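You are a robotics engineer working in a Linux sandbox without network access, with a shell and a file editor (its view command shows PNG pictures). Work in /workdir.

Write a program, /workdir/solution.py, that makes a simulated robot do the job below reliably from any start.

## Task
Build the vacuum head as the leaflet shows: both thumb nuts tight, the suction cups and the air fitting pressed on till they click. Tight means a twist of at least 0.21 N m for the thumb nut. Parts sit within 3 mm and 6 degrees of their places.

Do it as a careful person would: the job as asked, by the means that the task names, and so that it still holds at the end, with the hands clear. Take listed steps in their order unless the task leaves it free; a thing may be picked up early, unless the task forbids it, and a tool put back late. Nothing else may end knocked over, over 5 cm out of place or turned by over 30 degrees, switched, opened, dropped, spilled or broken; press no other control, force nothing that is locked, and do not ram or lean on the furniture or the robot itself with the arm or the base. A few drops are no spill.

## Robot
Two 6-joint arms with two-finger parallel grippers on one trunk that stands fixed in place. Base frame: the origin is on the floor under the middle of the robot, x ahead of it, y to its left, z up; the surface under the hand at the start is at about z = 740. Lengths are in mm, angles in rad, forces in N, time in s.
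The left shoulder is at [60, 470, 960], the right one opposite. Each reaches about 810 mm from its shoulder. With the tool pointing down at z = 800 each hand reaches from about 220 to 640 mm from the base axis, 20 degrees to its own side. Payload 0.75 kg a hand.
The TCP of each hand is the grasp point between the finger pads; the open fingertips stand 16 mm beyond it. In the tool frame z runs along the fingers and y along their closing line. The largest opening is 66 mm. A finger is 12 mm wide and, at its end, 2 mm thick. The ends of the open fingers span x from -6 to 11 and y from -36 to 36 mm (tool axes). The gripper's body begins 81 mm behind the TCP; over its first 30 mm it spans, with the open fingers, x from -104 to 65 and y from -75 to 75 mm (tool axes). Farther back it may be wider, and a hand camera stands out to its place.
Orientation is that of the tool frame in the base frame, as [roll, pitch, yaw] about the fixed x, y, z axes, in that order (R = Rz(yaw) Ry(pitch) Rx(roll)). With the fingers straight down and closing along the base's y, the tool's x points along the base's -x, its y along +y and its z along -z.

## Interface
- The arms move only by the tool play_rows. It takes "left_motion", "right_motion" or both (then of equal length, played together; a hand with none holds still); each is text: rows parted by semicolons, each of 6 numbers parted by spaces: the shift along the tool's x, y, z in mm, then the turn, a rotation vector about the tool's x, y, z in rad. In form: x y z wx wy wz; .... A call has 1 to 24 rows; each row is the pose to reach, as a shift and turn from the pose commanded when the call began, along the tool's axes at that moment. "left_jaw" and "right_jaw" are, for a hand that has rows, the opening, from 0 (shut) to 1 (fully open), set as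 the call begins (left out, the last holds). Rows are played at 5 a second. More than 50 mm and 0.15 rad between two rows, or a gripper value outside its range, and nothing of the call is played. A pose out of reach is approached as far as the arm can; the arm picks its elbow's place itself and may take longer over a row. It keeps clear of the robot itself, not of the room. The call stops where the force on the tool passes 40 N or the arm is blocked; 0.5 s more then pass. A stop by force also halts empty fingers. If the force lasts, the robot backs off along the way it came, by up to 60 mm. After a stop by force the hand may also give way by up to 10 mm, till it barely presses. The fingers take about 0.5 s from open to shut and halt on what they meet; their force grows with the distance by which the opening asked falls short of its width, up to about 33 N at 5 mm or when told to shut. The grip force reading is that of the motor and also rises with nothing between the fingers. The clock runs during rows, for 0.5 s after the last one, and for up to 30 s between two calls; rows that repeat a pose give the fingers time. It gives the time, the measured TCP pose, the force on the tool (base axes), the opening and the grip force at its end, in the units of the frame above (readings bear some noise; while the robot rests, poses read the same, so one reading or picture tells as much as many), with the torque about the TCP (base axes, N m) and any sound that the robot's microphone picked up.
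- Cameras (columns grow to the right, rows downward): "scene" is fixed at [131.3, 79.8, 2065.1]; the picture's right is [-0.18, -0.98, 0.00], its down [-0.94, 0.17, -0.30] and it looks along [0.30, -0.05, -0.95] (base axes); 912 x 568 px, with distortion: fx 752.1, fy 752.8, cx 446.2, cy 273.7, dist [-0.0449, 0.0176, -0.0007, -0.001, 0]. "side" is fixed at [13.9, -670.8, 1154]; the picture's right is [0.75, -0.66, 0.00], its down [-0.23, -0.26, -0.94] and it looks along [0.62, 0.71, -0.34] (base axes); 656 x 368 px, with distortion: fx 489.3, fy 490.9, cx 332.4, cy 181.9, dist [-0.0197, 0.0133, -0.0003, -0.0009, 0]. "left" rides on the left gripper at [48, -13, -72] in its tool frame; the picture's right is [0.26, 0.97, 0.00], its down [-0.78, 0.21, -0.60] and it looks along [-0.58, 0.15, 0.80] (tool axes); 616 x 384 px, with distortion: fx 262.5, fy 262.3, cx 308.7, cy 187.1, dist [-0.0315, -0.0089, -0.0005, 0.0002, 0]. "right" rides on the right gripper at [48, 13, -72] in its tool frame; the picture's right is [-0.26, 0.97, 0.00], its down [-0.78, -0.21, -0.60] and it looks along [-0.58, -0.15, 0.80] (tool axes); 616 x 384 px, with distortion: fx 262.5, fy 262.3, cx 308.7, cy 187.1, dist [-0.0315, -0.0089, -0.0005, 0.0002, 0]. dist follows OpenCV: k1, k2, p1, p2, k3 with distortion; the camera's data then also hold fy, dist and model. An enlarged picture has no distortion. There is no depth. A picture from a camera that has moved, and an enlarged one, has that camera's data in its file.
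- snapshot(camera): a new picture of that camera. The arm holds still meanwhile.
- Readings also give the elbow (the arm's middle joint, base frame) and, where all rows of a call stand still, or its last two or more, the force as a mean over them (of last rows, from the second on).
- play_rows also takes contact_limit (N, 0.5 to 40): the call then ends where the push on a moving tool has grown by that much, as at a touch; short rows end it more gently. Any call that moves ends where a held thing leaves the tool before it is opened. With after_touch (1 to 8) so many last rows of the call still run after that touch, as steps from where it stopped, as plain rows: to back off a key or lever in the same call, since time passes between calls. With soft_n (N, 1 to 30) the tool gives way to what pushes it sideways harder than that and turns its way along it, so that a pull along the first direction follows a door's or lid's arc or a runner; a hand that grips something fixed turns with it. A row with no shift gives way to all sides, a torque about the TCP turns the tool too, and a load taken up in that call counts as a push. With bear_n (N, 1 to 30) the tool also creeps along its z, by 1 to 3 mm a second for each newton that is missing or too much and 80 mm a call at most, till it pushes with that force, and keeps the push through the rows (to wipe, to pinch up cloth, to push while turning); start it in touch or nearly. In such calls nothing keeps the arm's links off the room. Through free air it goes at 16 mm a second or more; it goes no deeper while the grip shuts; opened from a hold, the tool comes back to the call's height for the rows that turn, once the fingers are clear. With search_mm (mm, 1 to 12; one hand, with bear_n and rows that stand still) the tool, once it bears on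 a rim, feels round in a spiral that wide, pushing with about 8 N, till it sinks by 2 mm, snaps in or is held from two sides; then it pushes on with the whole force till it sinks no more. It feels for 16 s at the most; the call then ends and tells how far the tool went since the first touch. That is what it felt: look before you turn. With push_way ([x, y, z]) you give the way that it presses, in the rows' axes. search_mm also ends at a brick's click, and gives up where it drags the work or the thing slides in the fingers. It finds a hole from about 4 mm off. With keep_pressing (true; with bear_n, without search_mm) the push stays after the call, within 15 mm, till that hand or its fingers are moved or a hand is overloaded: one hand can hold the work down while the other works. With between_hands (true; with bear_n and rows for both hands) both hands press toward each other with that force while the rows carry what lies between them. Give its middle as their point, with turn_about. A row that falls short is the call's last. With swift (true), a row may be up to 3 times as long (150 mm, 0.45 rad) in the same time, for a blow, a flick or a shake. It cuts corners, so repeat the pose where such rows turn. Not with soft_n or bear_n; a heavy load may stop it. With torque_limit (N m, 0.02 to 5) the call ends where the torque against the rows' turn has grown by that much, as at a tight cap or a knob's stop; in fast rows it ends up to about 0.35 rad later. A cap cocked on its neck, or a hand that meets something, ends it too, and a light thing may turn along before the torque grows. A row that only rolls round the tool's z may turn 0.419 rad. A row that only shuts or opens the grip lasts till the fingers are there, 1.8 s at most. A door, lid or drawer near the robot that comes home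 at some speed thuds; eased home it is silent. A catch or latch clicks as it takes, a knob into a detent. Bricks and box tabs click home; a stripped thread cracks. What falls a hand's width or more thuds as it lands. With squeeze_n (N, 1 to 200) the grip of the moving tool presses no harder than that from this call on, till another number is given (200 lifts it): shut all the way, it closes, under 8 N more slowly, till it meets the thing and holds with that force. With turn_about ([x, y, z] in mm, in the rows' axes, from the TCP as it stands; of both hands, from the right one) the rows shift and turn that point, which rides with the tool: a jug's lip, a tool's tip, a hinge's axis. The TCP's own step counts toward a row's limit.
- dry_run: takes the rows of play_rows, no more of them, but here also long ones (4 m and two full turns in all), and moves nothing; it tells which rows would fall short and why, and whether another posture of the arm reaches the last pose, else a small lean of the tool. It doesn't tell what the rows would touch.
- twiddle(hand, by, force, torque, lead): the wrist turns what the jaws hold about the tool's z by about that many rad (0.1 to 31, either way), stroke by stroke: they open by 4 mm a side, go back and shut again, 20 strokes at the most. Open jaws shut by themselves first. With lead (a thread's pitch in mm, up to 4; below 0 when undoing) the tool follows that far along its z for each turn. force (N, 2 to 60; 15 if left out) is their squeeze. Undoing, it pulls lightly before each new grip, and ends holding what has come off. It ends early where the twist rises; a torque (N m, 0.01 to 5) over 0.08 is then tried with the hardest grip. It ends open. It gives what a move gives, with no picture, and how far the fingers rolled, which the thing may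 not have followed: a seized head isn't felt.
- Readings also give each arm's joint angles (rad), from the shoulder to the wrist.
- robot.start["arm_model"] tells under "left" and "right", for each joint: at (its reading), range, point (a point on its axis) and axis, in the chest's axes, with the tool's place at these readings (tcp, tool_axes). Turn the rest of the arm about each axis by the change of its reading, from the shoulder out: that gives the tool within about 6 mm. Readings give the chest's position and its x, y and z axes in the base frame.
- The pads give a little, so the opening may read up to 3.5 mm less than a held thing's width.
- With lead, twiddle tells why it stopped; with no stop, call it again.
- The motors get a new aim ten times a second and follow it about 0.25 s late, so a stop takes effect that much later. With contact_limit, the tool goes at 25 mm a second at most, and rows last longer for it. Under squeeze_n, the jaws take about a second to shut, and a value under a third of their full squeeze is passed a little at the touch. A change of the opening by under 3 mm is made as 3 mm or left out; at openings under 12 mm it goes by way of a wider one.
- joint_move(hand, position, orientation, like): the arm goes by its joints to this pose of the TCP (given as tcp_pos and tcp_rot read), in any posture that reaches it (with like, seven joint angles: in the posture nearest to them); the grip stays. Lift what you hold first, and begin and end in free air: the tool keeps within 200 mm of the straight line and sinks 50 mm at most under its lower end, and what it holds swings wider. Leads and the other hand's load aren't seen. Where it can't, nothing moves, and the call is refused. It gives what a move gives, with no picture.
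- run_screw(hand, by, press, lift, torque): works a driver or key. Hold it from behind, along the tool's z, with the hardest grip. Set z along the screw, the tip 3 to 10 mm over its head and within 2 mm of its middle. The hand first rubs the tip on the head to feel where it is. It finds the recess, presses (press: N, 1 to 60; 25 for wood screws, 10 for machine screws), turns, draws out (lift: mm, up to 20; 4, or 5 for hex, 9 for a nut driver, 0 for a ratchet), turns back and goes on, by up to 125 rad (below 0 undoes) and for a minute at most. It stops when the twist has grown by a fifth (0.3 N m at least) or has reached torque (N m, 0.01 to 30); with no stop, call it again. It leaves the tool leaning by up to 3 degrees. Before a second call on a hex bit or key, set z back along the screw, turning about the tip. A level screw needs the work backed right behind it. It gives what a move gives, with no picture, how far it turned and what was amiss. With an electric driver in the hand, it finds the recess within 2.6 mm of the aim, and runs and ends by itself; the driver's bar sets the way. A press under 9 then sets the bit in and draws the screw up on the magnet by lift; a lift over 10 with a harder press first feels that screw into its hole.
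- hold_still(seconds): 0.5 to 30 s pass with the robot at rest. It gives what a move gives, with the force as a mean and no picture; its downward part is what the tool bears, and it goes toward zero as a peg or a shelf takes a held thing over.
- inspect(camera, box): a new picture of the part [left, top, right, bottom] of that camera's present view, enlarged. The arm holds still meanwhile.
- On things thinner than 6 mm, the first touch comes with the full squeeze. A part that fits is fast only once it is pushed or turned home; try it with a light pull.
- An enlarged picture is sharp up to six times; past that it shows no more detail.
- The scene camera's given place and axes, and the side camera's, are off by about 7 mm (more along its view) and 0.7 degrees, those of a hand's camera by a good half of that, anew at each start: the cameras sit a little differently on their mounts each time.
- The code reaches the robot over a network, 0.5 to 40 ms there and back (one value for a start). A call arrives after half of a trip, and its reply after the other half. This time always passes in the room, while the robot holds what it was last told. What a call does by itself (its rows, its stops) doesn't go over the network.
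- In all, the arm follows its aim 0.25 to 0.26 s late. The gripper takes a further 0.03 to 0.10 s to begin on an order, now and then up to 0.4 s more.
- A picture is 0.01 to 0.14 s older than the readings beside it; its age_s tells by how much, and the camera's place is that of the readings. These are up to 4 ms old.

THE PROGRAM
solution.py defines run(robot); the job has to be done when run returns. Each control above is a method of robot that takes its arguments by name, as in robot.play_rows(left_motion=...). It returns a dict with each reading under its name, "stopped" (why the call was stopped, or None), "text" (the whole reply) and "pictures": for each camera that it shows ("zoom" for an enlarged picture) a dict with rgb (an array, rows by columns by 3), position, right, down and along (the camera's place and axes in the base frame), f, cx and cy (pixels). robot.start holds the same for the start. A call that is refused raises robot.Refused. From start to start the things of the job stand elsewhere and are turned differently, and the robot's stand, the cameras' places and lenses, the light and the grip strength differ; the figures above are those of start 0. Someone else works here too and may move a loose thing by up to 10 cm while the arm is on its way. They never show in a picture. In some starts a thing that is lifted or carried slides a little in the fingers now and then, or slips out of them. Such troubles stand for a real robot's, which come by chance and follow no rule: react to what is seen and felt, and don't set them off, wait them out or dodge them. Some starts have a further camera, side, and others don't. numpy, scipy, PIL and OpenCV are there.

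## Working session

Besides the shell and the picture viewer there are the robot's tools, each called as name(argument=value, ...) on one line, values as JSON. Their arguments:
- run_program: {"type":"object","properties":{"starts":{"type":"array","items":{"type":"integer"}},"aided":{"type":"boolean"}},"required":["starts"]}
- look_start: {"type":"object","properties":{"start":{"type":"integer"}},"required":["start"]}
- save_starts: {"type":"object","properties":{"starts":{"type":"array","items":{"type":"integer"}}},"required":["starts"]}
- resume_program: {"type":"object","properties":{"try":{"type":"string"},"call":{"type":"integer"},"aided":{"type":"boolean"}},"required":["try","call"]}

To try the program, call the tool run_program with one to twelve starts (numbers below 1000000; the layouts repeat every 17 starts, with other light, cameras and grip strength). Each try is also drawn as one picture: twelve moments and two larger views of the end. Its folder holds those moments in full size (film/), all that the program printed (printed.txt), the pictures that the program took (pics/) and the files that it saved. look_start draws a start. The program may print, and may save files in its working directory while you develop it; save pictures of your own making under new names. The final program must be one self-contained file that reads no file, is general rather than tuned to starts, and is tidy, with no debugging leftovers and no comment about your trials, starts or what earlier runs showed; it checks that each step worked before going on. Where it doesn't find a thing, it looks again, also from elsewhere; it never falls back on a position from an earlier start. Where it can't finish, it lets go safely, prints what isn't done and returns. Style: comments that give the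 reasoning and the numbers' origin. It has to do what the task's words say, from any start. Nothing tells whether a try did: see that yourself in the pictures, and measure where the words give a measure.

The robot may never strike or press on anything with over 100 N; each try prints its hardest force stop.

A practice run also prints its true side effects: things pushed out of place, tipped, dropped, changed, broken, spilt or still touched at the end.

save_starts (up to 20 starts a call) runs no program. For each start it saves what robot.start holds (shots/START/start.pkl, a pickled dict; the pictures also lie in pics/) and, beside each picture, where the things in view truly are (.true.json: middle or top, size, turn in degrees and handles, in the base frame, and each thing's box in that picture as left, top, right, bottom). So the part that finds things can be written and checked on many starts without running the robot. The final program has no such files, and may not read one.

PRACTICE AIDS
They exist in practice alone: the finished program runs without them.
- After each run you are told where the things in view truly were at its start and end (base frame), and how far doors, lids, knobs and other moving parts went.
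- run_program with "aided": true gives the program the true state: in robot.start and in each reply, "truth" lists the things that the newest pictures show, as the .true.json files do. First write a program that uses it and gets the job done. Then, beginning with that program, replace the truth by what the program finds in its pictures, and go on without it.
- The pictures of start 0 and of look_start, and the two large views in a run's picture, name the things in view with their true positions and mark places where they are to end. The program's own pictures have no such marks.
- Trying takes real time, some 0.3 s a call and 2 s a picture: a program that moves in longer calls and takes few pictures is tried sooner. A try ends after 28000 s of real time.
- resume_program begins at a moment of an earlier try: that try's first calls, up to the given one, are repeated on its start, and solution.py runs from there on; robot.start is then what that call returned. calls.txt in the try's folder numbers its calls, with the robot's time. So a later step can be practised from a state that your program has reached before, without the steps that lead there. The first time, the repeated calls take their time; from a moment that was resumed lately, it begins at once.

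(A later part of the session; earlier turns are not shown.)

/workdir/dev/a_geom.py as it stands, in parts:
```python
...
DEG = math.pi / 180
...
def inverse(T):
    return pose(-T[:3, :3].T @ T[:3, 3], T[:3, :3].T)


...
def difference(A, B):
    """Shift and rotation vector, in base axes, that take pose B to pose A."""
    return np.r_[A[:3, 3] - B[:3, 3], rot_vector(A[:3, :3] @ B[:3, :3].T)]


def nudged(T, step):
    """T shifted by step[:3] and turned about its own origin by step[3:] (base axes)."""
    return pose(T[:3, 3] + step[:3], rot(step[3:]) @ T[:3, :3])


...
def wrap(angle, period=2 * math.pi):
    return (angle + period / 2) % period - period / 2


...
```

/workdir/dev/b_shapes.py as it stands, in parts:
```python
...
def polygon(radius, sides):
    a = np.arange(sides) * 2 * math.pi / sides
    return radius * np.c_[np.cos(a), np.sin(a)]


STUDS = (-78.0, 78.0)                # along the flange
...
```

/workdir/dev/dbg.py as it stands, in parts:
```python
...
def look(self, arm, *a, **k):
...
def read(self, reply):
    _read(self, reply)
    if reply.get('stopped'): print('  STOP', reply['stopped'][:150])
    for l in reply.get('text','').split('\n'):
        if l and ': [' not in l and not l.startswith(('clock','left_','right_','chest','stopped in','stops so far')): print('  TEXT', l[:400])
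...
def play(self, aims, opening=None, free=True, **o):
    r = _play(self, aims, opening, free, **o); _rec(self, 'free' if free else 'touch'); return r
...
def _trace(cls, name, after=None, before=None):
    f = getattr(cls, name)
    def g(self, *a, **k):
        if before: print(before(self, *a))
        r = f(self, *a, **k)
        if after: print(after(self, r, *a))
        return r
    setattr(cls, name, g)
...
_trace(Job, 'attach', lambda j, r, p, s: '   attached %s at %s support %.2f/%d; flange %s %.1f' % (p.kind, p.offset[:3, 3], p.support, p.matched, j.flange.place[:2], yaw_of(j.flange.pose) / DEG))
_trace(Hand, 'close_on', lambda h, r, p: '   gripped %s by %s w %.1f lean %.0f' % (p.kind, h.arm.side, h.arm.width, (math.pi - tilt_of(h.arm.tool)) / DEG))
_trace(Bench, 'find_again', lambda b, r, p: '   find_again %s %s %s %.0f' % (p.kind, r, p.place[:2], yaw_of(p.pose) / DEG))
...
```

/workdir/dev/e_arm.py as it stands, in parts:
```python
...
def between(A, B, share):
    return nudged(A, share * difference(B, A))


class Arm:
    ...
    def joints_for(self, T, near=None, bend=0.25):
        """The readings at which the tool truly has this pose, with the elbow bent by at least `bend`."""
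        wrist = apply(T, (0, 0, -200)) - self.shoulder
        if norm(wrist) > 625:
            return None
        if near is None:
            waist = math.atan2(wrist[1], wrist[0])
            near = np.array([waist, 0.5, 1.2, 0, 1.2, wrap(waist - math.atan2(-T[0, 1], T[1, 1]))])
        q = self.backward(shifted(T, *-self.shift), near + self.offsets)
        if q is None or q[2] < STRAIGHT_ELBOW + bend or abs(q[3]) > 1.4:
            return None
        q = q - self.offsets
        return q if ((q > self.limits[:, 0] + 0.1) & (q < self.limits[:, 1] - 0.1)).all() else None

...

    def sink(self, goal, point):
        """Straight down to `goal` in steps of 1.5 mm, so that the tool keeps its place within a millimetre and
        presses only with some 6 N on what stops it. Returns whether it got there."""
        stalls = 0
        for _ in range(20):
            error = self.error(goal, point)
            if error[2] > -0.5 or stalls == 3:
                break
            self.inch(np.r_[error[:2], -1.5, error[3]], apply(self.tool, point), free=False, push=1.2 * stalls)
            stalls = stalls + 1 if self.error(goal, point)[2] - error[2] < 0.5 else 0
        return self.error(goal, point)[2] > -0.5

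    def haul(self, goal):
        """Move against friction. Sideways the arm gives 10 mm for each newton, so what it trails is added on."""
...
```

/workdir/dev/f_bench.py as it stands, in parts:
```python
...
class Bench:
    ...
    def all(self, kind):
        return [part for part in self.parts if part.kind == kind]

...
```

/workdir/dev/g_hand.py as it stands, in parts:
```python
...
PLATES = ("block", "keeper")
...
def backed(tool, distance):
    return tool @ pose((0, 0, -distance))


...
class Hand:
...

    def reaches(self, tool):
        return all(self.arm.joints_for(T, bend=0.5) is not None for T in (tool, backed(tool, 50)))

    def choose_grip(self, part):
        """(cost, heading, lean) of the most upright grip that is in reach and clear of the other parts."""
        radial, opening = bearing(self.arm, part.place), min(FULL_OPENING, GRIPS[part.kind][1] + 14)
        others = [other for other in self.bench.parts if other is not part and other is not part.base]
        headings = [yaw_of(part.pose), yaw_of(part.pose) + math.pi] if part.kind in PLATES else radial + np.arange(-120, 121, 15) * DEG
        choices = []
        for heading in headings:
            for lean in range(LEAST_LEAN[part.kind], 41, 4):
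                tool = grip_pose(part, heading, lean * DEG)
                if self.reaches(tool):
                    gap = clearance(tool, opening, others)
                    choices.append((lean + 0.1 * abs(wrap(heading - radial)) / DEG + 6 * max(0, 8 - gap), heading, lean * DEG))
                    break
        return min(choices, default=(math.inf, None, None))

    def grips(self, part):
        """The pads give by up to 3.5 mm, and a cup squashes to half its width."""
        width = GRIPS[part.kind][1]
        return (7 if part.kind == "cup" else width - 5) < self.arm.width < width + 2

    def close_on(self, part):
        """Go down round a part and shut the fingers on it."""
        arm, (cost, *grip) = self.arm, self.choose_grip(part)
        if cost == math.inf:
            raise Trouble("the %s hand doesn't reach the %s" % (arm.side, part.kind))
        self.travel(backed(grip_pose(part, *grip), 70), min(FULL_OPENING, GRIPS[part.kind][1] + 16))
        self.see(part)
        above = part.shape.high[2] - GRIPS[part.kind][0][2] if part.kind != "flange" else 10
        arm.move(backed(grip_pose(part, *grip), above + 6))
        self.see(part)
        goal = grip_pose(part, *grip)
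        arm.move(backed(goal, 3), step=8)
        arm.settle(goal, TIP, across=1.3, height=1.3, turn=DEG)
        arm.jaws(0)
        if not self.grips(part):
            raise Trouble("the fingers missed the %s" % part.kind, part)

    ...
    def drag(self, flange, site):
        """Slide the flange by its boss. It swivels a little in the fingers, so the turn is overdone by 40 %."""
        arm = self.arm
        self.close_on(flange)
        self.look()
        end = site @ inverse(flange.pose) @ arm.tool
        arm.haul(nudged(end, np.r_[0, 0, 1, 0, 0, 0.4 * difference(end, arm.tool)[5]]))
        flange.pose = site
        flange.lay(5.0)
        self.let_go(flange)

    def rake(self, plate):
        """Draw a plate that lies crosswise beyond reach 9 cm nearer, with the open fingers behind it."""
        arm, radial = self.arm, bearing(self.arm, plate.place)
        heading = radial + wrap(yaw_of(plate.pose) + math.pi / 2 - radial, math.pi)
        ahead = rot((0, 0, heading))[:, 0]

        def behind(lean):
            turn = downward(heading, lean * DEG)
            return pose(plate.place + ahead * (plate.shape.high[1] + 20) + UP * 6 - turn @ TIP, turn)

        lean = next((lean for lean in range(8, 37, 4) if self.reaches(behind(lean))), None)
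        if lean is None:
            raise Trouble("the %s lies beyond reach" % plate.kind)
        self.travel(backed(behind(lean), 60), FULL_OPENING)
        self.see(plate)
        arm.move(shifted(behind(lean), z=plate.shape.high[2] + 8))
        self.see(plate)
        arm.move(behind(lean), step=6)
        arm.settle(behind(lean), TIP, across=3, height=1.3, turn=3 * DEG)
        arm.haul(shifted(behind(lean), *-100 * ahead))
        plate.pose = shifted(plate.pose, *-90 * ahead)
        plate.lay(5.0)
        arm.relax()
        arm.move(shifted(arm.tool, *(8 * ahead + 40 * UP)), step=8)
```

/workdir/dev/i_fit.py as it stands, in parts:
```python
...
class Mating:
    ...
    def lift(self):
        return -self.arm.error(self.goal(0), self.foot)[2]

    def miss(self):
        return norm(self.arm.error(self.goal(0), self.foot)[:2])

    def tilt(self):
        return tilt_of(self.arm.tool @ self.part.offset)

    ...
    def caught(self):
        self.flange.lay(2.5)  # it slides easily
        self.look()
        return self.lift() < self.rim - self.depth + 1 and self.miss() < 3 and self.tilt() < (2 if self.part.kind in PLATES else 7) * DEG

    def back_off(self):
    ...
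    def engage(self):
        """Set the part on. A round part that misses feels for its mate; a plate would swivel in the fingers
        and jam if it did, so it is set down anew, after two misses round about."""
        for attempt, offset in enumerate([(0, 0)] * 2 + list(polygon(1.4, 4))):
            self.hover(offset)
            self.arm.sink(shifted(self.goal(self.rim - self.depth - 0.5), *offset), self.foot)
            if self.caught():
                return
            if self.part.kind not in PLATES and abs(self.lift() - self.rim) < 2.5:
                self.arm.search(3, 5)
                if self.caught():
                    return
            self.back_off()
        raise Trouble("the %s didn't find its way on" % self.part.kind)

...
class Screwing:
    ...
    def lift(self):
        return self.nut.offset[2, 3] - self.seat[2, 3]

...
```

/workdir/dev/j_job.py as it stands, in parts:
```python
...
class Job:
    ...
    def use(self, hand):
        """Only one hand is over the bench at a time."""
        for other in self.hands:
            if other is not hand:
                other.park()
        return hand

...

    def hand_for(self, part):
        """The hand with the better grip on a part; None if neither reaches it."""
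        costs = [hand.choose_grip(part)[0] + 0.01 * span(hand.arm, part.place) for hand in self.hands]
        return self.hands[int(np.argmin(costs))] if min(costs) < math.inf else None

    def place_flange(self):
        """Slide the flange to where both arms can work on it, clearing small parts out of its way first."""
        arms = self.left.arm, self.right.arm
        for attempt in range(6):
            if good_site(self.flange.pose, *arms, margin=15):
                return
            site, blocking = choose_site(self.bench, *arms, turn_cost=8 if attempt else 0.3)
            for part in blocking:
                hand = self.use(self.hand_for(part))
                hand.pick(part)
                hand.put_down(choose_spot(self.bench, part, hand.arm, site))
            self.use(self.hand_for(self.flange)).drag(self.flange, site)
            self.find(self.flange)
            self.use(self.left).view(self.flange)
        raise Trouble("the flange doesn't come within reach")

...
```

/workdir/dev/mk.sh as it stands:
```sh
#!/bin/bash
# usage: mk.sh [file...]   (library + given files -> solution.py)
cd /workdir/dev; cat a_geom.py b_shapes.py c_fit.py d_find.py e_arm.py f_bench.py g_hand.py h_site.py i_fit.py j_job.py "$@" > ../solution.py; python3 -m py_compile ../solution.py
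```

```bash
cd /workdir && python3 - <<'P'
def sub(f,a,b,n=1):
    s=open('dev/'+f).read(); assert a in s,(f,a); open('dev/'+f,'w').write(s.replace(a,b) if n==0 else s.replace(a,b,n))
sub('e_arm.py','''with the elbow bent by at least `bend`."""''','''with the elbow bent by at least `bend`
        and every joint a fifth of that off its stops. Plans ask for more of it than the moves that carry them out."""''')
sub('e_arm.py',"((q > self.limits[:, 0] + 0.1) & (q < self.limits[:, 1] - 0.1)).all()","((q > self.limits[:, 0] + bend / 5) & (q < self.limits[:, 1] - bend / 5)).all()")
sub('e_arm.py','''    def sink(self, goal, point):''','''    def sink(self, goal, point, contact=math.inf):''')
sub('e_arm.py','''what stops it. Returns whether it got there."""''','''what stops it. More than `contact` mm above the goal, a stall is
        taken for the shoulder's play. Returns whether it got there."""''')
sub('e_arm.py','''        for _ in range(20):
            error = self.error(goal, point)
            if error[2] > -0.5 or stalls == 3:''','''        for _ in range(24):
            error = self.error(goal, point)
            if error[2] > -0.5 or stalls >= (3 if -error[2] < contact else 6):''')
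sub('i_fit.py','''        return self.lift() < self.rim - self.depth + 1 and self.miss() < 3 and self.tilt() < (2 if self.part.kind in PLATES else 7) * DEG
''','''        higher_end = self.lift() + STUDS[1] * self.tilt() - 2 if self.part.kind in PLATES else 0
        return max(self.lift(), higher_end) < self.rim - self.depth + 1 and self.miss() < 3 and self.tilt() < 7 * DEG
''')
sub('i_fit.py','''after two misses round about."""
        for attempt, offset in enumerate([(0, 0)] * 2 + list(polygon(1.4, 4))):''','''after three misses round about."""
        for offset in [(0, 0)] * 3 + list(polygon(1.0, 4)):''')
sub('i_fit.py',"self.depth - 0.5), *offset), self.foot)","self.depth - 0.5), *offset), self.foot, self.depth + 1.2)")
sub('g_hand.py','''    def reaches(self, tool):
        return all(self.arm.joints_for(T, bend=0.5) is not None for T in (tool, backed(tool, 50)))

    def choose_grip(self, part):
        """(cost, heading, lean) of the most upright grip that is in reach and clear of the other parts."""''','''    def reaches(self, tool, bend=0.5):
        return all(self.arm.joints_for(T, bend=bend) is not None for T in (tool, backed(tool, 50)))

    def choose_grip(self, part, site=None):
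        """(cost, heading, lean) of the most upright grip that is in reach and clear of the other parts,
        and if possible stays in reach while the part is slid to `site`."""''')
sub('g_hand.py','''                    choices.append((lean + 0.1 * abs(wrap(heading - radial)) / DEG + 6 * max(0, 8 - gap), heading, lean * DEG))
''','''                    short = 0 if site is None else 1 - self.slide_end(tool, part.pose, site)[0]
                    choices.append((lean + 0.1 * abs(wrap(heading - radial)) / DEG + 6 * max(0, 8 - gap) + 100 * short, heading, lean * DEG))
''')
sub('g_hand.py','''    def grips(self, part):''','''    def slide_end(self, tool, start, site):
        """The share of the way from `start` to `site` that a part can be slid, and the tool's pose there.
        The part swivels a little in the fingers, so the turn is overdone by 40 %."""
        q, reached = self.arm.joints_for(tool, bend=0.1), (0.0, tool)
        for share in np.linspace(0.125, 1, 8):
            end = between(start, site, share) @ inverse(start) @ tool
            end = nudged(end, np.r_[0, 0, 1, 0, 0, 0.4 * share * difference(site, start)[5]])
            q = self.arm.joints_for(end, q, bend=0.4)
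            if q is None:
                break
            reached = share, end
        return reached

    def grips(self, part):''')
sub('g_hand.py','''    def close_on(self, part):
        """Go down round a part and shut the fingers on it."""
        arm, (cost, *grip) = self.arm, self.choose_grip(part)''','''    def close_on(self, part, site=None):
        """Go down round a part and shut the fingers on it."""
        arm, (cost, *grip) = self.arm, self.choose_grip(part, site)''')
sub('g_hand.py','''        """Slide the flange by its boss. It swivels a little in the fingers, so the turn is overdone by 40 %."""
        arm = self.arm
        self.close_on(flange)
        self.look()
        end = site @ inverse(flange.pose) @ arm.tool
        arm.haul(nudged(end, np.r_[0, 0, 1, 0, 0, 0.4 * difference(end, arm.tool)[5]]))
        flange.pose = site
''','''        """Slide the flange by its boss, as far toward `site` as the arm can."""
        self.close_on(flange, site)
        self.look()
        share, end = self.slide_end(self.arm.tool, flange.pose, site)
        self.arm.haul(end)
        flange.pose = between(flange.pose, site, share)
''')
sub('g_hand.py','''        lean = next((lean for lean in range(8, 37, 4) if self.reaches(behind(lean))), None)
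''','''        # Past 44 degrees the hand's camera would touch the bench.
        lean = next((lean for bend in (0.5, 0.25) for lean in range(8, 45, 4) if self.reaches(behind(lean), bend)), None)
''')
sub('j_job.py','''    def hand_for(self, part):''','''    def hand_for(self, part, site=None):''')
sub('j_job.py','hand.choose_grip(part)[0]','hand.choose_grip(part, site)[0]')
sub('j_job.py','self.use(self.hand_for(self.flange)).drag','self.use(self.hand_for(self.flange, site)).drag')
sub('dbg.py',"_trace(Hand, 'close_on', lambda h, r, p:","_trace(Hand, 'close_on', lambda h, r, p, *_:")
P
dev/mk.sh dbg.py
```

```text
(no output)
```

run_program(starts=[6,10,16,9,11,14,15,18,19,30], aided=true)

```text
start 6: the program ran to its end; ended at 1028 s after 875 calls; force stops 0; side effects: none; picture: runs/026_start6/film.png
truly, at the start (base frame, mm): flange plate middle [535.0, -4.0, 769.0], turned -92.0 degrees; guide block middle [464.0, 208.0, 752.0], turned -53.0 degrees; keeper plate middle [627.0, 276.0, 745.0], turned -88.0 degrees; brass plunger middle [576.0, -157.0, 773.0], turned -86.0 degrees; brass plunger middle [579.0, -199.0, 773.0], turned -86.0 degrees; brass plunger middle [582.0, -241.0, 773.0], turned -86.0 degrees; suction cup middle [432.0, -217.0, 751.0], turned -98.0 degrees; suction cup middle [467.0, -281.0, 751.0], turned -60.0 degrees; suction cup middle [586.0, -344.0, 751.0], turned -77.0 degrees; thumb nut middle [366.0, -94.0, 748.0], turned -74.0 degrees; thumb nut middle [349.0, -181.0, 748.0], turned -63.0 degrees; air fitting middle [585.0, -283.0, 766.0], turned -86.0 degrees; plunger holder middle [581.0, -220.0, 750.0], turned -86.0 degrees
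truly, at the end (base frame, mm): flange plate middle [339.0, -13.0, 769.0], turned -43.0 degrees; guide block middle [339.0, -13.0, 764.0], turned -43.0 degrees; keeper plate middle [339.0, -13.0, 781.0], turned -43.0 degrees; brass plunger middle [362.0, -35.0, 781.0], turned -30.0 degrees; brass plunger middle [339.0, -13.0, 781.0], turned -119.0 degrees; brass plunger middle [315.0, 8.0, 781.0], turned -111.0 degrees; suction cup middle [315.0, 8.0, 814.0], turned -74.0 degrees; suction cup middle [339.0, -13.0, 814.0], turned 50.0 degrees; suction cup middle [362.0, -35.0, 814.0], turned 44.0 degrees; thumb nut middle [396.0, -66.0, 794.0], turned -113.0 degrees; thumb nut middle [282.0, 40.0, 794.0], turned -83.0 degrees; air fitting middle [311.0, -43.0, 772.0], turned -45.0 degrees
Trying again: the flange is not where it was
Trying again: the nut is not where it was

start 10: the program ran to its end; ended at 445 s after 384 calls; force stops 0; side effects: none; picture: runs/026_start10/film.png
truly, at the start (base frame, mm): flange plate middle [526.0, 13.0, 769.0], turned -123.0 degrees; guide block middle [400.0, 288.0, 752.0], turned -84.0 degrees; keeper plate middle [654.0, 251.0, 745.0], turned -110.0 degrees; brass plunger middle [574.0, -245.0, 773.0], turned -77.0 degrees; brass plunger middle [583.0, -286.0, 773.0], turned -77.0 degrees; brass plunger middle [593.0, -327.0, 773.0], turned -77.0 degrees; suction cup middle [415.0, -213.0, 751.0], turned -76.0 degrees; suction cup middle [477.0, -233.0, 751.0], turned -118.0 degrees; suction cup middle [513.0, -303.0, 751.0], turned -86.0 degrees; thumb nut middle [576.0, -168.0, 748.0], turned -70.0 degrees; thumb nut middle [388.0, -259.0, 748.0], turned -94.0 degrees; air fitting middle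 [602.0, -368.0, 766.0], turned -77.0 degrees
truly, at the end (base frame, mm): flange plate middle [361.0, -31.0, 769.0], turned -40.0 degrees; guide block middle [360.0, -32.0, 764.0], turned -40.0 degrees; keeper plate middle [565.0, 276.0, 755.0], turned -101.0 degrees; brass plunger middle [385.0, -52.0, 781.0], turned -29.0 degrees; brass plunger middle [361.0, -31.0, 781.0], turned -99.0 degrees; brass plunger middle [336.0, -11.0, 781.0], turned -111.0 degrees; suction cup middle [415.0, -213.0, 751.0], turned -76.0 degrees; suction cup middle [477.0, -233.0, 751.0], turned -118.0 degrees; suction cup middle [513.0, -303.0, 751.0], turned -86.0 degrees; thumb nut middle [576.0, -168.0, 748.0], turned -70.0 degrees; thumb nut middle [388.0, -259.0, 748.0], turned -94.0 degrees; air fitting middle [601.0, -369.0, 766.0], turned -76.0 degrees
Trying again: the keeper slipped out of the fingers
Trying again: the keeper slipped out of the fingers
Not finished: the keeper can't be found

start 16: the program ran to its end; ended at 1466 s after 1335 calls; force stops 0; side effects: none; picture: runs/026_start16/film.png
truly, at the start (base frame, mm): flange plate middle [474.0, -13.0, 769.0], turned -76.0 degrees; guide block middle [494.0, 239.0, 752.0], turned -106.0 degrees; keeper plate middle [670.0, 207.0, 745.0], turned -98.0 degrees; brass plunger middle [573.0, -173.0, 773.0], turned -83.0 degrees; brass plunger middle [578.0, -215.0, 773.0], turned -83.0 degrees; brass plunger middle [583.0, -257.0, 773.0], turned -83.0 degrees; suction cup middle [477.0, -206.0, 751.0], turned -61.0 degrees; suction cup middle [450.0, -251.0, 751.0], turned -69.0 degrees; suction cup middle [390.0, -331.0, 751.0], turned -86.0 degrees; thumb nut middle [350.0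, -68.0, 748.0], turned -90.0 degrees; thumb nut middle [386.0, -220.0, 748.0], turned -80.0 degrees; air fitting middle [588.0, -298.0, 766.0], turned -83.0 degrees; plunger holder middle [580.0, -236.0, 750.0], turned -83.0 degrees
truly, at the end (base frame, mm): flange plate middle [330.0, -19.0, 769.0], turned -35.0 degrees; guide block middle [331.0, -18.0, 764.0], turned 145.0 degrees; keeper plate middle [330.0, -18.0, 781.0], turned 144.0 degrees; brass plunger middle [356.0, -37.0, 781.0], turned -47.0 degrees; brass plunger middle [331.0, -18.0, 781.0], turned -101.0 degrees; brass plunger middle [305.0, 0.0, 781.0], turned -114.0 degrees; suction cup middle [305.0, 0.0, 814.0], turned -34.0 degrees; suction cup middle [356.0, -37.0, 814.0], turned -132.0 degrees; suction cup middle [331.0, -18.0, 814.0], turned 43.0 degrees; thumb nut middle [394.0, -64.0, 794.0], turned -142.0 degrees; thumb nut middle [267.0, 26.0, 794.0], turned -95.0 degrees; air fitting middle [306.0, -52.0, 772.0], turned -42.0 degrees
Trying again: the fingers missed the nut on its stud

start 9: the program ran to its end; ended at 1129 s after 995 calls; force stops 0; side effects: none; picture: runs/026_start9/film.png
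truly, at the start (base frame, mm): flange plate middle [544.0, -6.0, 769.0], turned -112.0 degrees; guide block middle [455.0, 308.0, 752.0], turned -94.0 degrees; keeper plate middle [556.0, 297.0, 745.0], turned -98.0 degrees; brass plunger middle [604.0, -205.0, 773.0], turned -75.0 degrees; brass plunger middle [615.0, -246.0, 773.0], turned -75.0 degrees; brass plunger middle [626.0, -286.0, 773.0], turned -75.0 degrees; suction cup middle [457.0, -214.0, 751.0], turned -108.0 degrees; suction cup middle [484.0, -259.0, 751.0], turned -101.0 degrees; suction cup middle [516.0, -354.0, 751.0], turned -90.0 degrees; thumb nut middle [382.0, -100.0, 748.0], turned -109.0 degrees; thumb nut middle [408.0, -268.0, 748.0], turned -115.0 degrees; air fitting middle [637.0, -327.0, 766.0], turned -75.0 degrees; plunger holder middle [621.0, -266.0, 750.0], turned -75.0 degrees
truly, at the end (base frame, mm): flange plate middle [337.0, -9.0, 769.0], turned -29.0 degrees; guide block middle [337.0, -9.0, 764.0], turned 151.0 degrees; keeper plate middle [338.0, -9.0, 781.0], turned 151.0 degrees; brass plunger middle [365.0, -25.0, 781.0], turned -47.0 degrees; brass plunger middle [338.0, -9.0, 781.0], turned -89.0 degrees; brass plunger middle [309.0, 7.0, 781.0], turned -87.0 degrees; suction cup middle [309.0, 7.0, 814.0], turned -51.0 degrees; suction cup middle [338.0, -9.0, 814.0], turned 22.0 degrees; suction cup middle [365.0, -25.0, 814.0], turned 46.0 degrees; thumb nut middle [405.0, -47.0, 794.0], turned -134.0 degrees; thumb nut middle [269.0, 29.0, 794.0], turned -138.0 degrees; air fitting middle [317.0, -45.0, 772.0], turned -30.0 degrees

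start 11: the program crashed; ended at 1247 s after 1149 calls; force stops 0; side effects: none; picture: runs/026_start11/film.png
truly, at the start (base frame, mm): flange plate middle [525.0, 26.0, 769.0], turned -64.0 degrees; guide block middle [393.0, 284.0, 752.0], turned -106.0 degrees; keeper plate middle [563.0, 282.0, 745.0], turned -89.0 degrees; brass plunger middle [586.0, -168.0, 773.0], turned -75.0 degrees; brass plunger middle [597.0, -209.0, 773.0], turned -75.0 degrees; brass plunger middle [607.0, -250.0, 773.0], turned -75.0 degrees; suction cup middle [452.0, -158.0, 751.0], turned -127.0 degrees; suction cup middle [501.0, -179.0, 751.0], turned -68.0 degrees; suction cup middle [457.0, -345.0, 751.0], turned -106.0 degrees; thumb nut middle [358.0, -158.0, 748.0], turned -65.0 degrees; thumb nut middle [407.0, -280.0, 748.0], turned -92.0 degrees; air fitting middle [618.0, -290.0, 766.0], turned -75.0 degrees; plunger holder middle [602.0, -229.0, 750.0], turned -75.0 degrees
truly, at the end (base frame, mm): flange plate middle [274.0, -50.0, 769.0], turned -142.0 degrees; guide block middle [274.0, -50.0, 764.0], turned 38.0 degrees; keeper plate middle [274.0, -50.0, 781.0], turned -142.0 degrees; brass plunger middle [249.0, -70.0, 781.0], turned -141.0 degrees; brass plunger middle [274.0, -50.0, 781.0], turned 146.0 degrees; brass plunger middle [299.0, -30.0, 781.0], turned 153.0 degrees; suction cup middle [452.0, -158.0, 751.0], turned -127.0 degrees; suction cup middle [501.0, -179.0, 751.0], turned -68.0 degrees; suction cup middle [457.0, -345.0, 751.0], turned -106.0 degrees; thumb nut middle [213.0, -98.0, 794.0], turned 162.0 degrees; thumb nut middle [335.0, -2.0, 794.0], turned 160.0 degrees; air fitting middle [618.0, -290.0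, 766.0], turned -73.0 degrees
Trying again: the nut didn't come tight
Trying again: the nut didn't come tight
Trying again: the fingers missed the nut on its stud
Trying again: the flange is not where it was
Not finished: the right arm doesn't reach [ 300. -620.  980.]
Traceback (most recent call last):
  File "solution.py", line 1748, in run
    job.use(None)
    ~~~~~~~^^^^^^
  File "solution.py", line 1636, in use
    other.park()
    ~~~~~~~~~~^^
  File "solution.py", line 1231, in park
    self.travel(pose((300, math.copysign(620, self.arm.shoulder[1]), 980), downward(0)))
    ~~~~~~~~~~~^^^^^^^^^^^^^^^^^^^^^^^^^^^^^^^^^^^^^^^^^^^^^^^^^^^^^^^^^^^^^^^^^^^^^^^^^
  File "solution.py", line 1218, in travel
    arm.move(goal, opening=opening)
    ~~~~~~~~^^^^^^^^^^^^^^^^^^^^^^^
  File "solution.py", line 768, in move
    return self.follow(self.line(self.tool, self.q, goal, step), opening, free, **options)
                       ~~~~~~~~~^^^^^^^^^^^^^^^^^^^^^^^^^^^^^^^
  File "solution.py", line 762, in line
    raise Trouble("the %s arm doesn't reach %s" % (self.side, goal[:3, 3].round()))
<run_path>.Trouble: the right arm doesn't reach [ 300. -620.  980.]

start 14: the program ran to its end; ended at 1038 s after 938 calls; force stops 0; side effects: none; picture: runs/026_start14/film.png
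truly, at the start (base frame, mm): flange plate middle [519.0, -13.0, 769.0], turned -72.0 degrees; guide block middle [484.0, 277.0, 752.0], turned -95.0 degrees; keeper plate middle [595.0, 223.0, 745.0], turned -61.0 degrees; brass plunger middle [581.0, -180.0, 773.0], turned -78.0 degrees; brass plunger middle [590.0, -221.0, 773.0], turned -78.0 degrees; brass plunger middle [599.0, -263.0, 773.0], turned -78.0 degrees; suction cup middle [489.0, -186.0, 751.0], turned -113.0 degrees; suction cup middle [457.0, -248.0, 751.0], turned -126.0 degrees; suction cup middle [500.0, -352.0, 751.0], turned -56.0 degrees; thumb nut middle [435.0, -167.0, 748.0], turned -90.0 degrees; thumb nut middle [351.0, -191.0, 748.0], turned -89.0 degrees; air fitting middle [607.0, -304.0, 766.0], turned -78.0 degrees; plunger holder middle [594.0, -242.0, 750.0], turned -78.0 degrees
truly, at the end (base frame, mm): flange plate middle [351.0, -31.0, 769.0], turned -26.0 degrees; guide block middle [350.0, -31.0, 764.0], turned 154.0 degrees; keeper plate middle [351.0, -32.0, 781.0], turned -26.0 degrees; brass plunger middle [379.0, -46.0, 781.0], turned -38.0 degrees; brass plunger middle [351.0, -31.0, 781.0], turned -79.0 degrees; brass plunger middle [322.0, -17.0, 781.0], turned -88.0 degrees; suction cup middle [351.0, -31.0, 814.0], turned -1.0 degrees; suction cup middle [322.0, -17.0, 814.0], turned -100.0 degrees; suction cup middle [379.0, -46.0, 814.0], turned 71.0 degrees; thumb nut middle [281.0, 3.0, 794.0], turned -104.0 degrees; thumb nut middle [420.0, -66.0, 794.0], turned -107.0 degrees; air fitting middle [332.0, -68.0, 772.0], turned -38.0 degrees

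start 15: the program ran to its end; ended at 998 s after 887 calls; force stops 0; side effects: none; picture: runs/026_start15/film.png
truly, at the start (base frame, mm): flange plate middle [502.0, -35.0, 769.0], turned -73.0 degrees; guide block middle [404.0, 184.0, 752.0], turned -114.0 degrees; keeper plate middle [552.0, 238.0, 745.0], turned -112.0 degrees; brass plunger middle [570.0, -239.0, 773.0], turned -80.0 degrees; brass plunger middle [578.0, -280.0, 773.0], turned -80.0 degrees; brass plunger middle [585.0, -321.0, 773.0], turned -80.0 degrees; suction cup middle [519.0, -176.0, 751.0], turned -85.0 degrees; suction cup middle [609.0, -177.0, 751.0], turned -113.0 degrees; suction cup middle [507.0, -238.0, 751.0], turned -78.0 degrees; thumb nut middle [355.0, -151.0, 748.0], turned -87.0 degrees; thumb nut middle [470.0, -193.0, 748.0], turned -104.0 degrees; air fitting middle [592.0, -363.0, 766.0], turned -80.0 degrees; plunger holder middle [581.0, -301.0, 750.0], turned -80.0 degrees
truly, at the end (base frame, mm): flange plate middle [344.0, -34.0, 769.0], turned -28.0 degrees; guide block middle [344.0, -34.0, 764.0], turned 151.0 degrees; keeper plate middle [344.0, -34.0, 781.0], turned 152.0 degrees; brass plunger middle [372.0, -50.0, 781.0], turned -38.0 degrees; brass plunger middle [344.0, -34.0, 781.0], turned -94.0 degrees; brass plunger middle [316.0, -19.0, 781.0], turned -88.0 degrees; suction cup middle [344.0, -34.0, 814.0], turned 27.0 degrees; suction cup middle [316.0, -19.0, 814.0], turned -86.0 degrees; suction cup middle [372.0, -50.0, 814.0], turned 43.0 degrees; thumb nut middle [413.0, -72.0, 794.0], turned -128.0 degrees; thumb nut middle [275.0, 3.0, 794.0], turned -114.0 degrees; air fitting middle [324.0, -70.0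, 772.0], turned -64.0 degrees

start 18: the program ran to its end; ended at 1024 s after 869 calls; force stops 0; side effects: none; picture: runs/026_start18/film.png
truly, at the start (base frame, mm): flange plate middle [552.0, 6.0, 769.0], turned -107.0 degrees; guide block middle [403.0, 205.0, 752.0], turned -102.0 degrees; keeper plate middle [592.0, 239.0, 745.0], turned -65.0 degrees; brass plunger middle [623.0, -195.0, 773.0], turned -90.0 degrees; brass plunger middle [623.0, -237.0, 773.0], turned -90.0 degrees; brass plunger middle [623.0, -279.0, 773.0], turned -90.0 degrees; suction cup middle [463.0, -151.0, 751.0], turned -93.0 degrees; suction cup middle [432.0, -249.0, 751.0], turned -58.0 degrees; suction cup middle [449.0, -310.0, 751.0], turned -120.0 degrees; thumb nut middle [338.0, -117.0, 748.0], turned -109.0 degrees; thumb nut middle [316.0, -215.0, 748.0], turned -96.0 degrees; air fitting middle [623.0, -321.0, 766.0], turned -90.0 degrees; plunger holder middle [623.0, -258.0, 750.0], turned -90.0 degrees
truly, at the end (base frame, mm): flange plate middle [336.0, -14.0, 769.0], turned -24.0 degrees; guide block middle [336.0, -14.0, 764.0], turned 156.0 degrees; keeper plate middle [336.0, -14.0, 781.0], turned -24.0 degrees; brass plunger middle [365.0, -27.0, 781.0], turned -38.0 degrees; brass plunger middle [336.0, -14.0, 781.0], turned -80.0 degrees; brass plunger middle [307.0, -1.0, 781.0], turned -91.0 degrees; suction cup middle [307.0, -1.0, 814.0], turned -72.0 degrees; suction cup middle [336.0, -14.0, 814.0], turned 60.0 degrees; suction cup middle [365.0, -27.0, 814.0], turned 6.0 degrees; thumb nut middle [407.0, -45.0, 794.0], turned 173.0 degrees; thumb nut middle [264.0, 18.0, 794.0], turned -119.0 degrees; air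 fitting middle [319.0, -51.0, 772.0], turned -45.0 degrees

start 19: the program ran to its end; ended at 1002 s after 875 calls; force stops 0; side effects: none; picture: runs/026_start19/film.png
truly, at the start (base frame, mm): flange plate middle [529.0, 30.0, 769.0], turned -56.0 degrees; guide block middle [389.0, 291.0, 752.0], turned -98.0 degrees; keeper plate middle [566.0, 254.0, 745.0], turned -60.0 degrees; brass plunger middle [575.0, -245.0, 773.0], turned -75.0 degrees; brass plunger middle [586.0, -285.0, 773.0], turned -75.0 degrees; brass plunger middle [597.0, -326.0, 773.0], turned -75.0 degrees; suction cup middle [444.0, -201.0, 751.0], turned -73.0 degrees; suction cup middle [624.0, -124.0, 751.0], turned -83.0 degrees; suction cup middle [557.0, -167.0, 751.0], turned -119.0 degrees; thumb nut middle [347.0, -105.0, 748.0], turned -101.0 degrees; thumb nut middle [441.0, -152.0, 748.0], turned -106.0 degrees; air fitting middle [608.0, -366.0, 766.0], turned -75.0 degrees; plunger holder middle [592.0, -306.0, 750.0], turned -75.0 degrees
truly, at the end (base frame, mm): flange plate middle [342.0, -6.0, 769.0], turned -34.0 degrees; guide block middle [342.0, -6.0, 764.0], turned 146.0 degrees; keeper plate middle [342.0, -6.0, 781.0], turned -34.0 degrees; brass plunger middle [368.0, -24.0, 781.0], turned -39.0 degrees; brass plunger middle [342.0, -6.0, 781.0], turned -93.0 degrees; brass plunger middle [315.0, 12.0, 781.0], turned -89.0 degrees; suction cup middle [315.0, 12.0, 814.0], turned -46.0 degrees; suction cup middle [368.0, -24.0, 814.0], turned 21.0 degrees; suction cup middle [342.0, -6.0, 814.0], turned 0.0 degrees; thumb nut middle [407.0, -49.0, 794.0], turned -127.0 degrees; thumb nut middle [277.0, 37.0, 794.0],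 turned 175.0 degrees; air fitting middle [319.0, -40.0, 772.0], turned -24.0 degrees
Trying again: the nut is not where it was

start 30: the program ran to its end; ended at 1032 s after 899 calls; force stops 0; side effects: none; picture: runs/026_start30/film.png
truly, at the start (base frame, mm): flange plate middle [520.0, -3.0, 769.0], turned -97.0 degrees; guide block middle [418.0, 215.0, 752.0], turned -103.0 degrees; keeper plate middle [515.0, 284.0, 745.0], turned -104.0 degrees; brass plunger middle [648.0, -231.0, 773.0], turned -117.0 degrees; brass plunger middle [630.0, -268.0, 773.0], turned -117.0 degrees; brass plunger middle [611.0, -306.0, 773.0], turned -117.0 degrees; suction cup middle [394.0, -137.0, 751.0], turned -101.0 degrees; suction cup middle [519.0, -239.0, 751.0], turned -93.0 degrees; suction cup middle [399.0, -191.0, 751.0], turned -62.0 degrees; thumb nut middle [455.0, -159.0, 748.0], turned -80.0 degrees; thumb nut middle [323.0, -220.0, 748.0], turned -67.0 degrees; air fitting middle [592.0, -343.0, 766.0], turned -117.0 degrees; plunger holder middle [620.0, -287.0, 750.0], turned -117.0 degrees
truly, at the end (base frame, mm): flange plate middle [352.0, -25.0, 769.0], turned -29.0 degrees; guide block middle [351.0, -26.0, 764.0], turned 151.0 degrees; keeper plate middle [352.0, -25.0, 781.0], turned 151.0 degrees; brass plunger middle [380.0, -41.0, 781.0], turned -97.0 degrees; brass plunger middle [352.0, -26.0, 781.0], turned -134.0 degrees; brass plunger middle [324.0, -10.0, 781.0], turned -110.0 degrees; suction cup middle [324.0, -10.0, 814.0], turned -89.0 degrees; suction cup middle [380.0, -41.0, 814.0], turned 26.0 degrees; suction cup middle [352.0, -26.0, 814.0], turned 47.0 degrees; thumb nut middle [284.0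, 13.0, 794.0], turned -83.0 degrees; thumb nut middle [420.0, -64.0, 794.0], turned -83.0 degrees; air fitting middle [332.0, -61.0, 772.0], turned -64.0 degrees
Trying again: the keeper slipped out of the fingers
```

```bash
cd /workdir && dev/sum.sh 026
```

```text
## runs/026_start10
 |bl D.+... |pl .+... |pl .+... |pl .+... |ke RAKE
   [Trying again: the keeper slipped out of the fingers] 
   [Trying again: the keeper slipped out of the fingers] 
   [Not finished: the keeper can't be found] 
## runs/026_start11
 |bl D.+....... |pl .+... |pl .+... |pl .+... |ke .+..
  |nu .+rrrrrrrRT0.36
  |nu .+rrRrrrrrrRRRRRRR
   [Trying again: the nut didn't come tight] RRRRRRRRRRRRRRRR
   [Trying again: the nut didn't come tight] RRRRRRRR
   [Trying again: the fingers missed the nut on its stud] 
   [Trying again: the flange is not where it was] 
   [Not finished: the right arm doesn't reach [ 300. -620.  980.]] 
## runs/026_start14
 |bl D.+.................. |pl .-s.+ |pl .+... |pl .+....... |ke .+..
  |nu .+rrrrrrrRT0.45
  |nu -s.+rrrrrrrRT0.38 |cu .+(snap)p12. |cu .+(snap)p12. |cu .+(snap)p12. |fi .+(snap)p30.
## runs/026_start15
 |bl D-.+.... |pl .+... |pl .+... |pl .+... |ke .+..
  |nu .+rrrrrrrRT0.41
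  |nu .+rrrrrrrrRT0.42 |cu .+(snap)p12. |cu .+(snap)p12. |cu .+(snap)p12. |fi .+(snap)p30.
## runs/026_start16
 |bl PUTD-.+................... |pl .+...... |pl .+... |pl .+... |ke RAKE-.-.-.+...
  |nu .+rrrrrrrRRRT-0.01
   [Trying again: the fingers missed the nut on its stud] RT0.43 |nu DD.+rrrrrrrrRT0.40 |cu .+(snap)p17. |cu .+(snap)p12. |cu .+(snap)p17. |fi .+(snap)p30.
## runs/026_start18
 |bl D.+..... |pl .+... |pl .+... |pl .+... |ke .+..
  |nu .+rrrrrrrRT0.41
  |nu D.+rrrrrrrrRT0.40 |cu .+(snap)p17. |cu .+(snap)p12. |cu .+(snap)p12. |fi .+(snap)p26.
## runs/026_start19
 |bl D.+.... |pl .+... |pl .+... |pl .+... |ke .+..
  |nu .+rrrrrrrrRT0.47
  |nu 
   [Trying again: the nut is not where it was] .+rrrrrrrRT0.41 |cu .+(snap)p12. |cu .+(snap)p17. |cu .+(snap)p12. |fi .+(snap)p22.
## runs/026_start30
 |bl D-.+.... |pl .-.+... |pl .+... |pl .+... |ke (thud)
   [Trying again: the keeper slipped out of the fingers] .+..
  |nu .+rrrrrrrrRT0.38
  |nu .+rrrrrrrRT0.39 |cu .+(snap)p17. |cu .+(snap)p17. |cu .+(snap)p12. |fi .+(snap)p30.
## runs/026_start6
 |bl D.+.... |pl .+... |pl .+... |pl .+... |ke 
   [Trying again: the flange is not where it was] .+..
  |nu 
   [Trying again: the nut is not where it was] .+rrrrrrrrRT0.36 |nu .+rrrrrrrrRT0.45 |cu .+(snap)p12. |cu .+(snap)p17. |cu .+(snap)p12. |fi .+(snap)p26.
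## runs/026_start9
 |bl DD.-.+.... |pl D.+... |pl .+... |pl .+... |ke .+.........
  |nu .+rrrrrrrrRT0.41
  |nu .+rrrrrrrrRT0.46 |cu .+(snap)p12. |cu .+(snap)p12. |cu .+(snap)p12. |fi .+(snap)p26.
```

```bash
cd /workdir && awk '/== nut/{n++} n==2' runs/026_start11/trace.txt | grep -vE "^  L|roll -" | cut -c1-170 | head -75
```

```text
== nut [78.  0. 46.] t=621
   gripped nut by right w 24.9 lean 0
   heading 0
   hover: t 650 lift 14.4 (rim 10) err [ 0.2 -0.1 -0.1] tilt 1.2 F [-2.7 -4.   0.6] w 24.9
   seen: t 656 lift 6.4 (rim 10) err [-1.1 -0.9  0. ] tilt 1.4 F [-3.5 -3.1  0.7] w 24.9
   caught True: t 656 lift 6.4 (rim 10) err [-1.1 -0.9  0. ] tilt 1.4 F [-3.5 -3.1  0.7] w 24.9
   attached nut at [77.99  0.08 53.06] support 0.92/119; flange [354.88 -17.61] -34.0
   centre 2.0 nut [77.74 -0.1  53.64] yaw 9 err [ 0.2  0.5  0.4  0.2 -0.3] flange [354.73 -17.93] -34.1
   centre 0.9 nut [77.73 -0.19 53.36] yaw 8 err [-0.6  0.5  0.8 -0.6  0.5] flange [355.96 -17.23] -33.9
   roll 4.80 True q6 2.392 lag 0.024 twist 0.07 w 25.1 F [0.8 0.3 1.8]
   centre 2.0 nut [77.86 -0.06 52.95] yaw 4 err [-0.   0.   1.7 -0.8  0.8] flange [355.49 -16.43] -33.6
   centre 0.9 nut [77.82 -0.05 52.97] yaw 2 err [-0.6  0.2  1.4 -0.9  0.7] flange [356.35 -17.16] -33.6
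   roll 4.80 True q6 2.389 lag 0.023 twist 0.09 w 24.9 F [0.1 1.2 0.7]
   centre 2.0 nut [77.82  0.17 52.05] yaw -1 err [-0.1 -0.8 -0.6 -0.6  0.4] flange [355.81 -16.65] -33.6
   centre 0.9 nut [77.26 -0.42 53.36] yaw -1 err [ 1.3  1.9  4.1  0.4 -0.7] flange [356.75 -17.35] -33.7
  STOP stopped in row 3 (right hand): the torque grew by the amount asked; the commanded pose is now the measured one
   roll 4.83 False q6 -2.202 lag 0.019 twist -0.17 w 23.6 F [1.  1.6 0.2]
   centre 2.0 nut [77.57 -0.08 52.89] yaw -5 err [ 0.8 -0.3  1.3  1.1 -1.1] flange [356.1  -21.15] -35.5
   centre 0.9 nut [77.32 -0.02 53.89] yaw -8 err [-0.2 -0.6  0.5  0.1  0.1] flange [356.96 -20.7 ] -35.7
   roll 4.78 True q6 2.384 lag 0.054 twist 0.06 w 24.9 F [-0.2  1.  -1.2]
   centre 2.0 nut [77.32 -0.02 53.89] yaw -8 err [ 0.4 -0.2  1.4 -0.3 -0.2] flange [356.   -19.56] -35.2
   centre 0.9 nut [77.32 -0.02 53.89] yaw -8 err [-0.4 -0.1  0.7 -0.9  0.4] flange [356.79 -20.1 ] -35.1
   roll 4.80 True q6 2.395 lag 0.046 twist 0.04 w 25.1 F [ 1.8  4.9 -1.6]
   centre 2.0 nut [77.32 -0.02 53.89] yaw -8 err [-0.8 -1.2  0.6 -1.   0.4] flange [356.38 -20.55] -35.4
   centre 0.9 nut [77.32 -0.02 53.89] yaw -8 err [-0.2 -0.1 -0.6 -1.   0.4] flange [357.14 -21.28] -35.4
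   roll 4.79 True q6 2.389 lag 0.046 twist 0.08 w 25.1 F [-0.3  2.  -0.6]
   centre 2.0 nut [77.32 -0.02 53.89] yaw -8 err [ 0.2 -1.5 -0.3 -0.9 -0.1] flange [356.4  -21.72] -36.0
   centre 0.9 nut [77.32 -0.02 53.89] yaw -8 err [-0.3 -0.2 -0.1 -1.   0.1] flange [357.29 -22.21] -35.9
   roll 4.79 True q6 2.382 lag 0.055 twist 0.08 w 25.1 F [0.8 2.  0.1]
   centre 2.0 nut [77.32 -0.02 53.89] yaw -8 err [ 0.4 -0.3 -0.3 -0.7 -0.4] flange [356.72 -22.51] -36.1
   centre 0.9 nut [77.32 -0.02 53.89] yaw -8 err [-0.4  0.3 -1.3 -1.   0.1] flange [357.65 -22.99] -35.9
   roll 4.80 True q6 2.385 lag 0.054 twist 0.10 w 24.9 F [0.5 1.9 0.1]
   centre 2.0 nut [77.32 -0.02 53.89] yaw -8 err [ 0.1 -0.9 -1.2 -0.9 -0.1] flange [357.21 -22.85] -36.2
   centre 0.9 nut [77.32 -0.02 53.89] yaw -8 err [-0.3  0.2 -1.8 -1.  -0.1] flange [357.9  -23.34] -36.0
   roll 4.80 True q6 2.385 lag 0.057 twist 0.17 w 24.9 F [ 0.5  1.3 -0.2]
   centre 2.0 nut [77.32 -0.02 53.89] yaw -8 err [ 0.  -1.1 -1.1 -1.1 -0.2] flange [357.81 -23.61] -36.1
   centre 0.9 nut [77.32 -0.02 53.89] yaw -8 err [ 0.1  0.2 -1.7 -1.  -0.2] flange [358.56 -24.13] -36.0
  STOP stopped in row 3 (right hand): the torque grew by the amount asked; the commanded pose is now the measured one
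   roll 4.79 False q6 -2.167 lag 0.044 twist -0.24 w 24.9 F [ 0.3  1.5 -1.2]
   centre 2.0 nut [77.32 -0.02 53.89] yaw -8 err [-0.1  0.7  1.  -0.9 -0.2] flange [358.47 -24.25] -35.8
   centre 0.9 nut [77.32 -0.02 53.89] yaw -8 err [ 0.4 -0.2  1.3 -0.8 -0.1] flange [358.48 -24.18] -35.8
  STOP stopped in row 3 (right hand): the torque grew by the amount asked; the commanded pose is now the measured one
   roll 4.80 False q6 -2.066 lag 0.044 twist -0.36 w 25.1 F [ 0.9  0.6 -3.3]
   centre 2.0 nut [77.32 -0.02 53.89] yaw -8 err [-0.4 -0.1 -0.3 -0.8  0.3] flange [358.66 -24.68] -35.8
   centre 0.9 nut [77.32 -0.02 53.89] yaw -8 err [ 0.2 -0.3 -0.7 -0.8  0.4] flange [358.18 -23.89] -35.9
  STOP stopped in row 2 (right hand): the torque grew by the amount asked; the commanded pose is now the measured one
   roll 4.78 False q6 -2.342 lag 0.065 twist -0.22 w 25.3 F [ 4.   4.1 -0.6]
   centre 2.0 nut [77.32 -0.02 53.89] yaw -8 err [-0.8  1.7 -0.6 -0.6  0.6] flange [358.64 -23.95] -35.9
   centre 0.9 nut [77.32 -0.02 53.89] yaw -8 err [-0.3 -0.2 -0.1 -0.9  0.7] flange [358.62 -24.19] -35.9
  STOP stopped in row 3 (right hand): the torque grew by the amount asked; the commanded pose is now the measured one
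   roll 4.80 False q6 -2.107 lag 0.075 twist 0.20 w 23.2 F [1.6 0.3 0.8]
   centre 2.0 nut [77.32 -0.02 53.89] yaw -8 err [ 0.6 -0.4  0.8 -0.1  0.3] flange [357.97 -25.81] -36.9
   centre 0.9 nut [77.32 -0.02 53.89] yaw -8 err [ 0.6 -1.3 -0.4 -0.4  0.3] flange [357.66 -24.51] -37.2
  STOP stopped in row 2 (right hand): the torque grew by the amount asked; the commanded pose is now the measured one
   roll 4.78 False q6 -2.334 lag 0.085 twist -0.11 w 20.7 F [3.4 2.  0.8]
   centre 2.0 nut [77.32 -0.02 53.89] yaw -8 err [ 0.6 -1.1  0.5  0.7 -0.5] flange [356.48 -25.92] -38.8
   centre 0.9 nut [77.32 -0.02 53.89] yaw -8 err [-0.2 -0.5  0.9  0.6 -0.4] flange [356.25 -25.6 ] -38.7
  STOP stopped in row 2 (right hand): the torque grew by the amount asked; the commanded pose is now the measured one
   roll 4.79 False q6 -2.335 lag 0.094 twist -0.37 w 18.1 F [2.4 1.1 0.1]
   centre 2.0 nut [77.32 -0.02 53.89] yaw -8 err [ 1.1  0.5  1.   2.3 -1.7] flange [354.12 -26.83] -41.2
   centre 0.9 nut [77.32 -0.02 53.89] yaw -8 err [-0.2  0.5 -0.2 -0.6 -0.3] flange [354.15 -26.74] -41.0
  STOP stopped in row 2 (right hand): the torque grew by the amount asked; the commanded pose is now the measured one
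   roll 4.81 False q6 -2.332 lag 0.114 twist -0.08 w 0.0 F [ 2.  -0.8 -0.8]
Trying again: the nut didn't come tight
   centre 2.0 nut [77.32 -0.02 53.89] yaw -8 err [ 0.2  1.4 -1.4 -0.1 -0.1] flange [350.33 -27.45] -44.4
   centre 0.9 nut [77.32 -0.02 53.89] yaw -8 err [ 0.6 -0.2  0.8 -0.9  1.1] flange [351.92 -26.79] -44.4
  STOP stopped in row 2 (right hand): the torque grew by the amount asked; the commanded pose is now the measured one
   roll 4.80 False q6 -2.358 lag 0.127 twist -0.41 w 20.6 F [ 3.3  2.1 -3.5]
   centre 2.0 nut [77.32 -0.02 53.89] yaw -8 err [ 1.6 -0.2  1.4 -0.1 -0.1] flange [350.65 -27.8 ] -46.0
   centre 0.9 nut [77.32 -0.02 53.89] yaw -8 err [-1.8 -1.8 -3.1 -0.3 -0.4] flange [350.2  -28.05] -45.8
  STOP stopped in row 2 (right hand): the torque grew by the amount asked; the commanded pose is now the measured one
   roll 4.79 False q6 -2.351 lag 0.145 twist -0.05 w 0.0 F [2.9 1.7 0.9]
   centre 2.0 nut [77.32 -0.02 53.89] yaw -8 err [ 1.7  0.9  2.6  3.3 -3.4] flange [346.11 -29.92] -51.0
   centre 0.9 nut [77.32 -0.02 53.89] yaw -8 err [ 0.5 -0.6 -0.6 -0.7 -0.3] flange [345.66 -30.01] -51.0
  STOP stopped in row 2 (right hand): the torque grew by the amount asked; the commanded pose is now the measured one
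```

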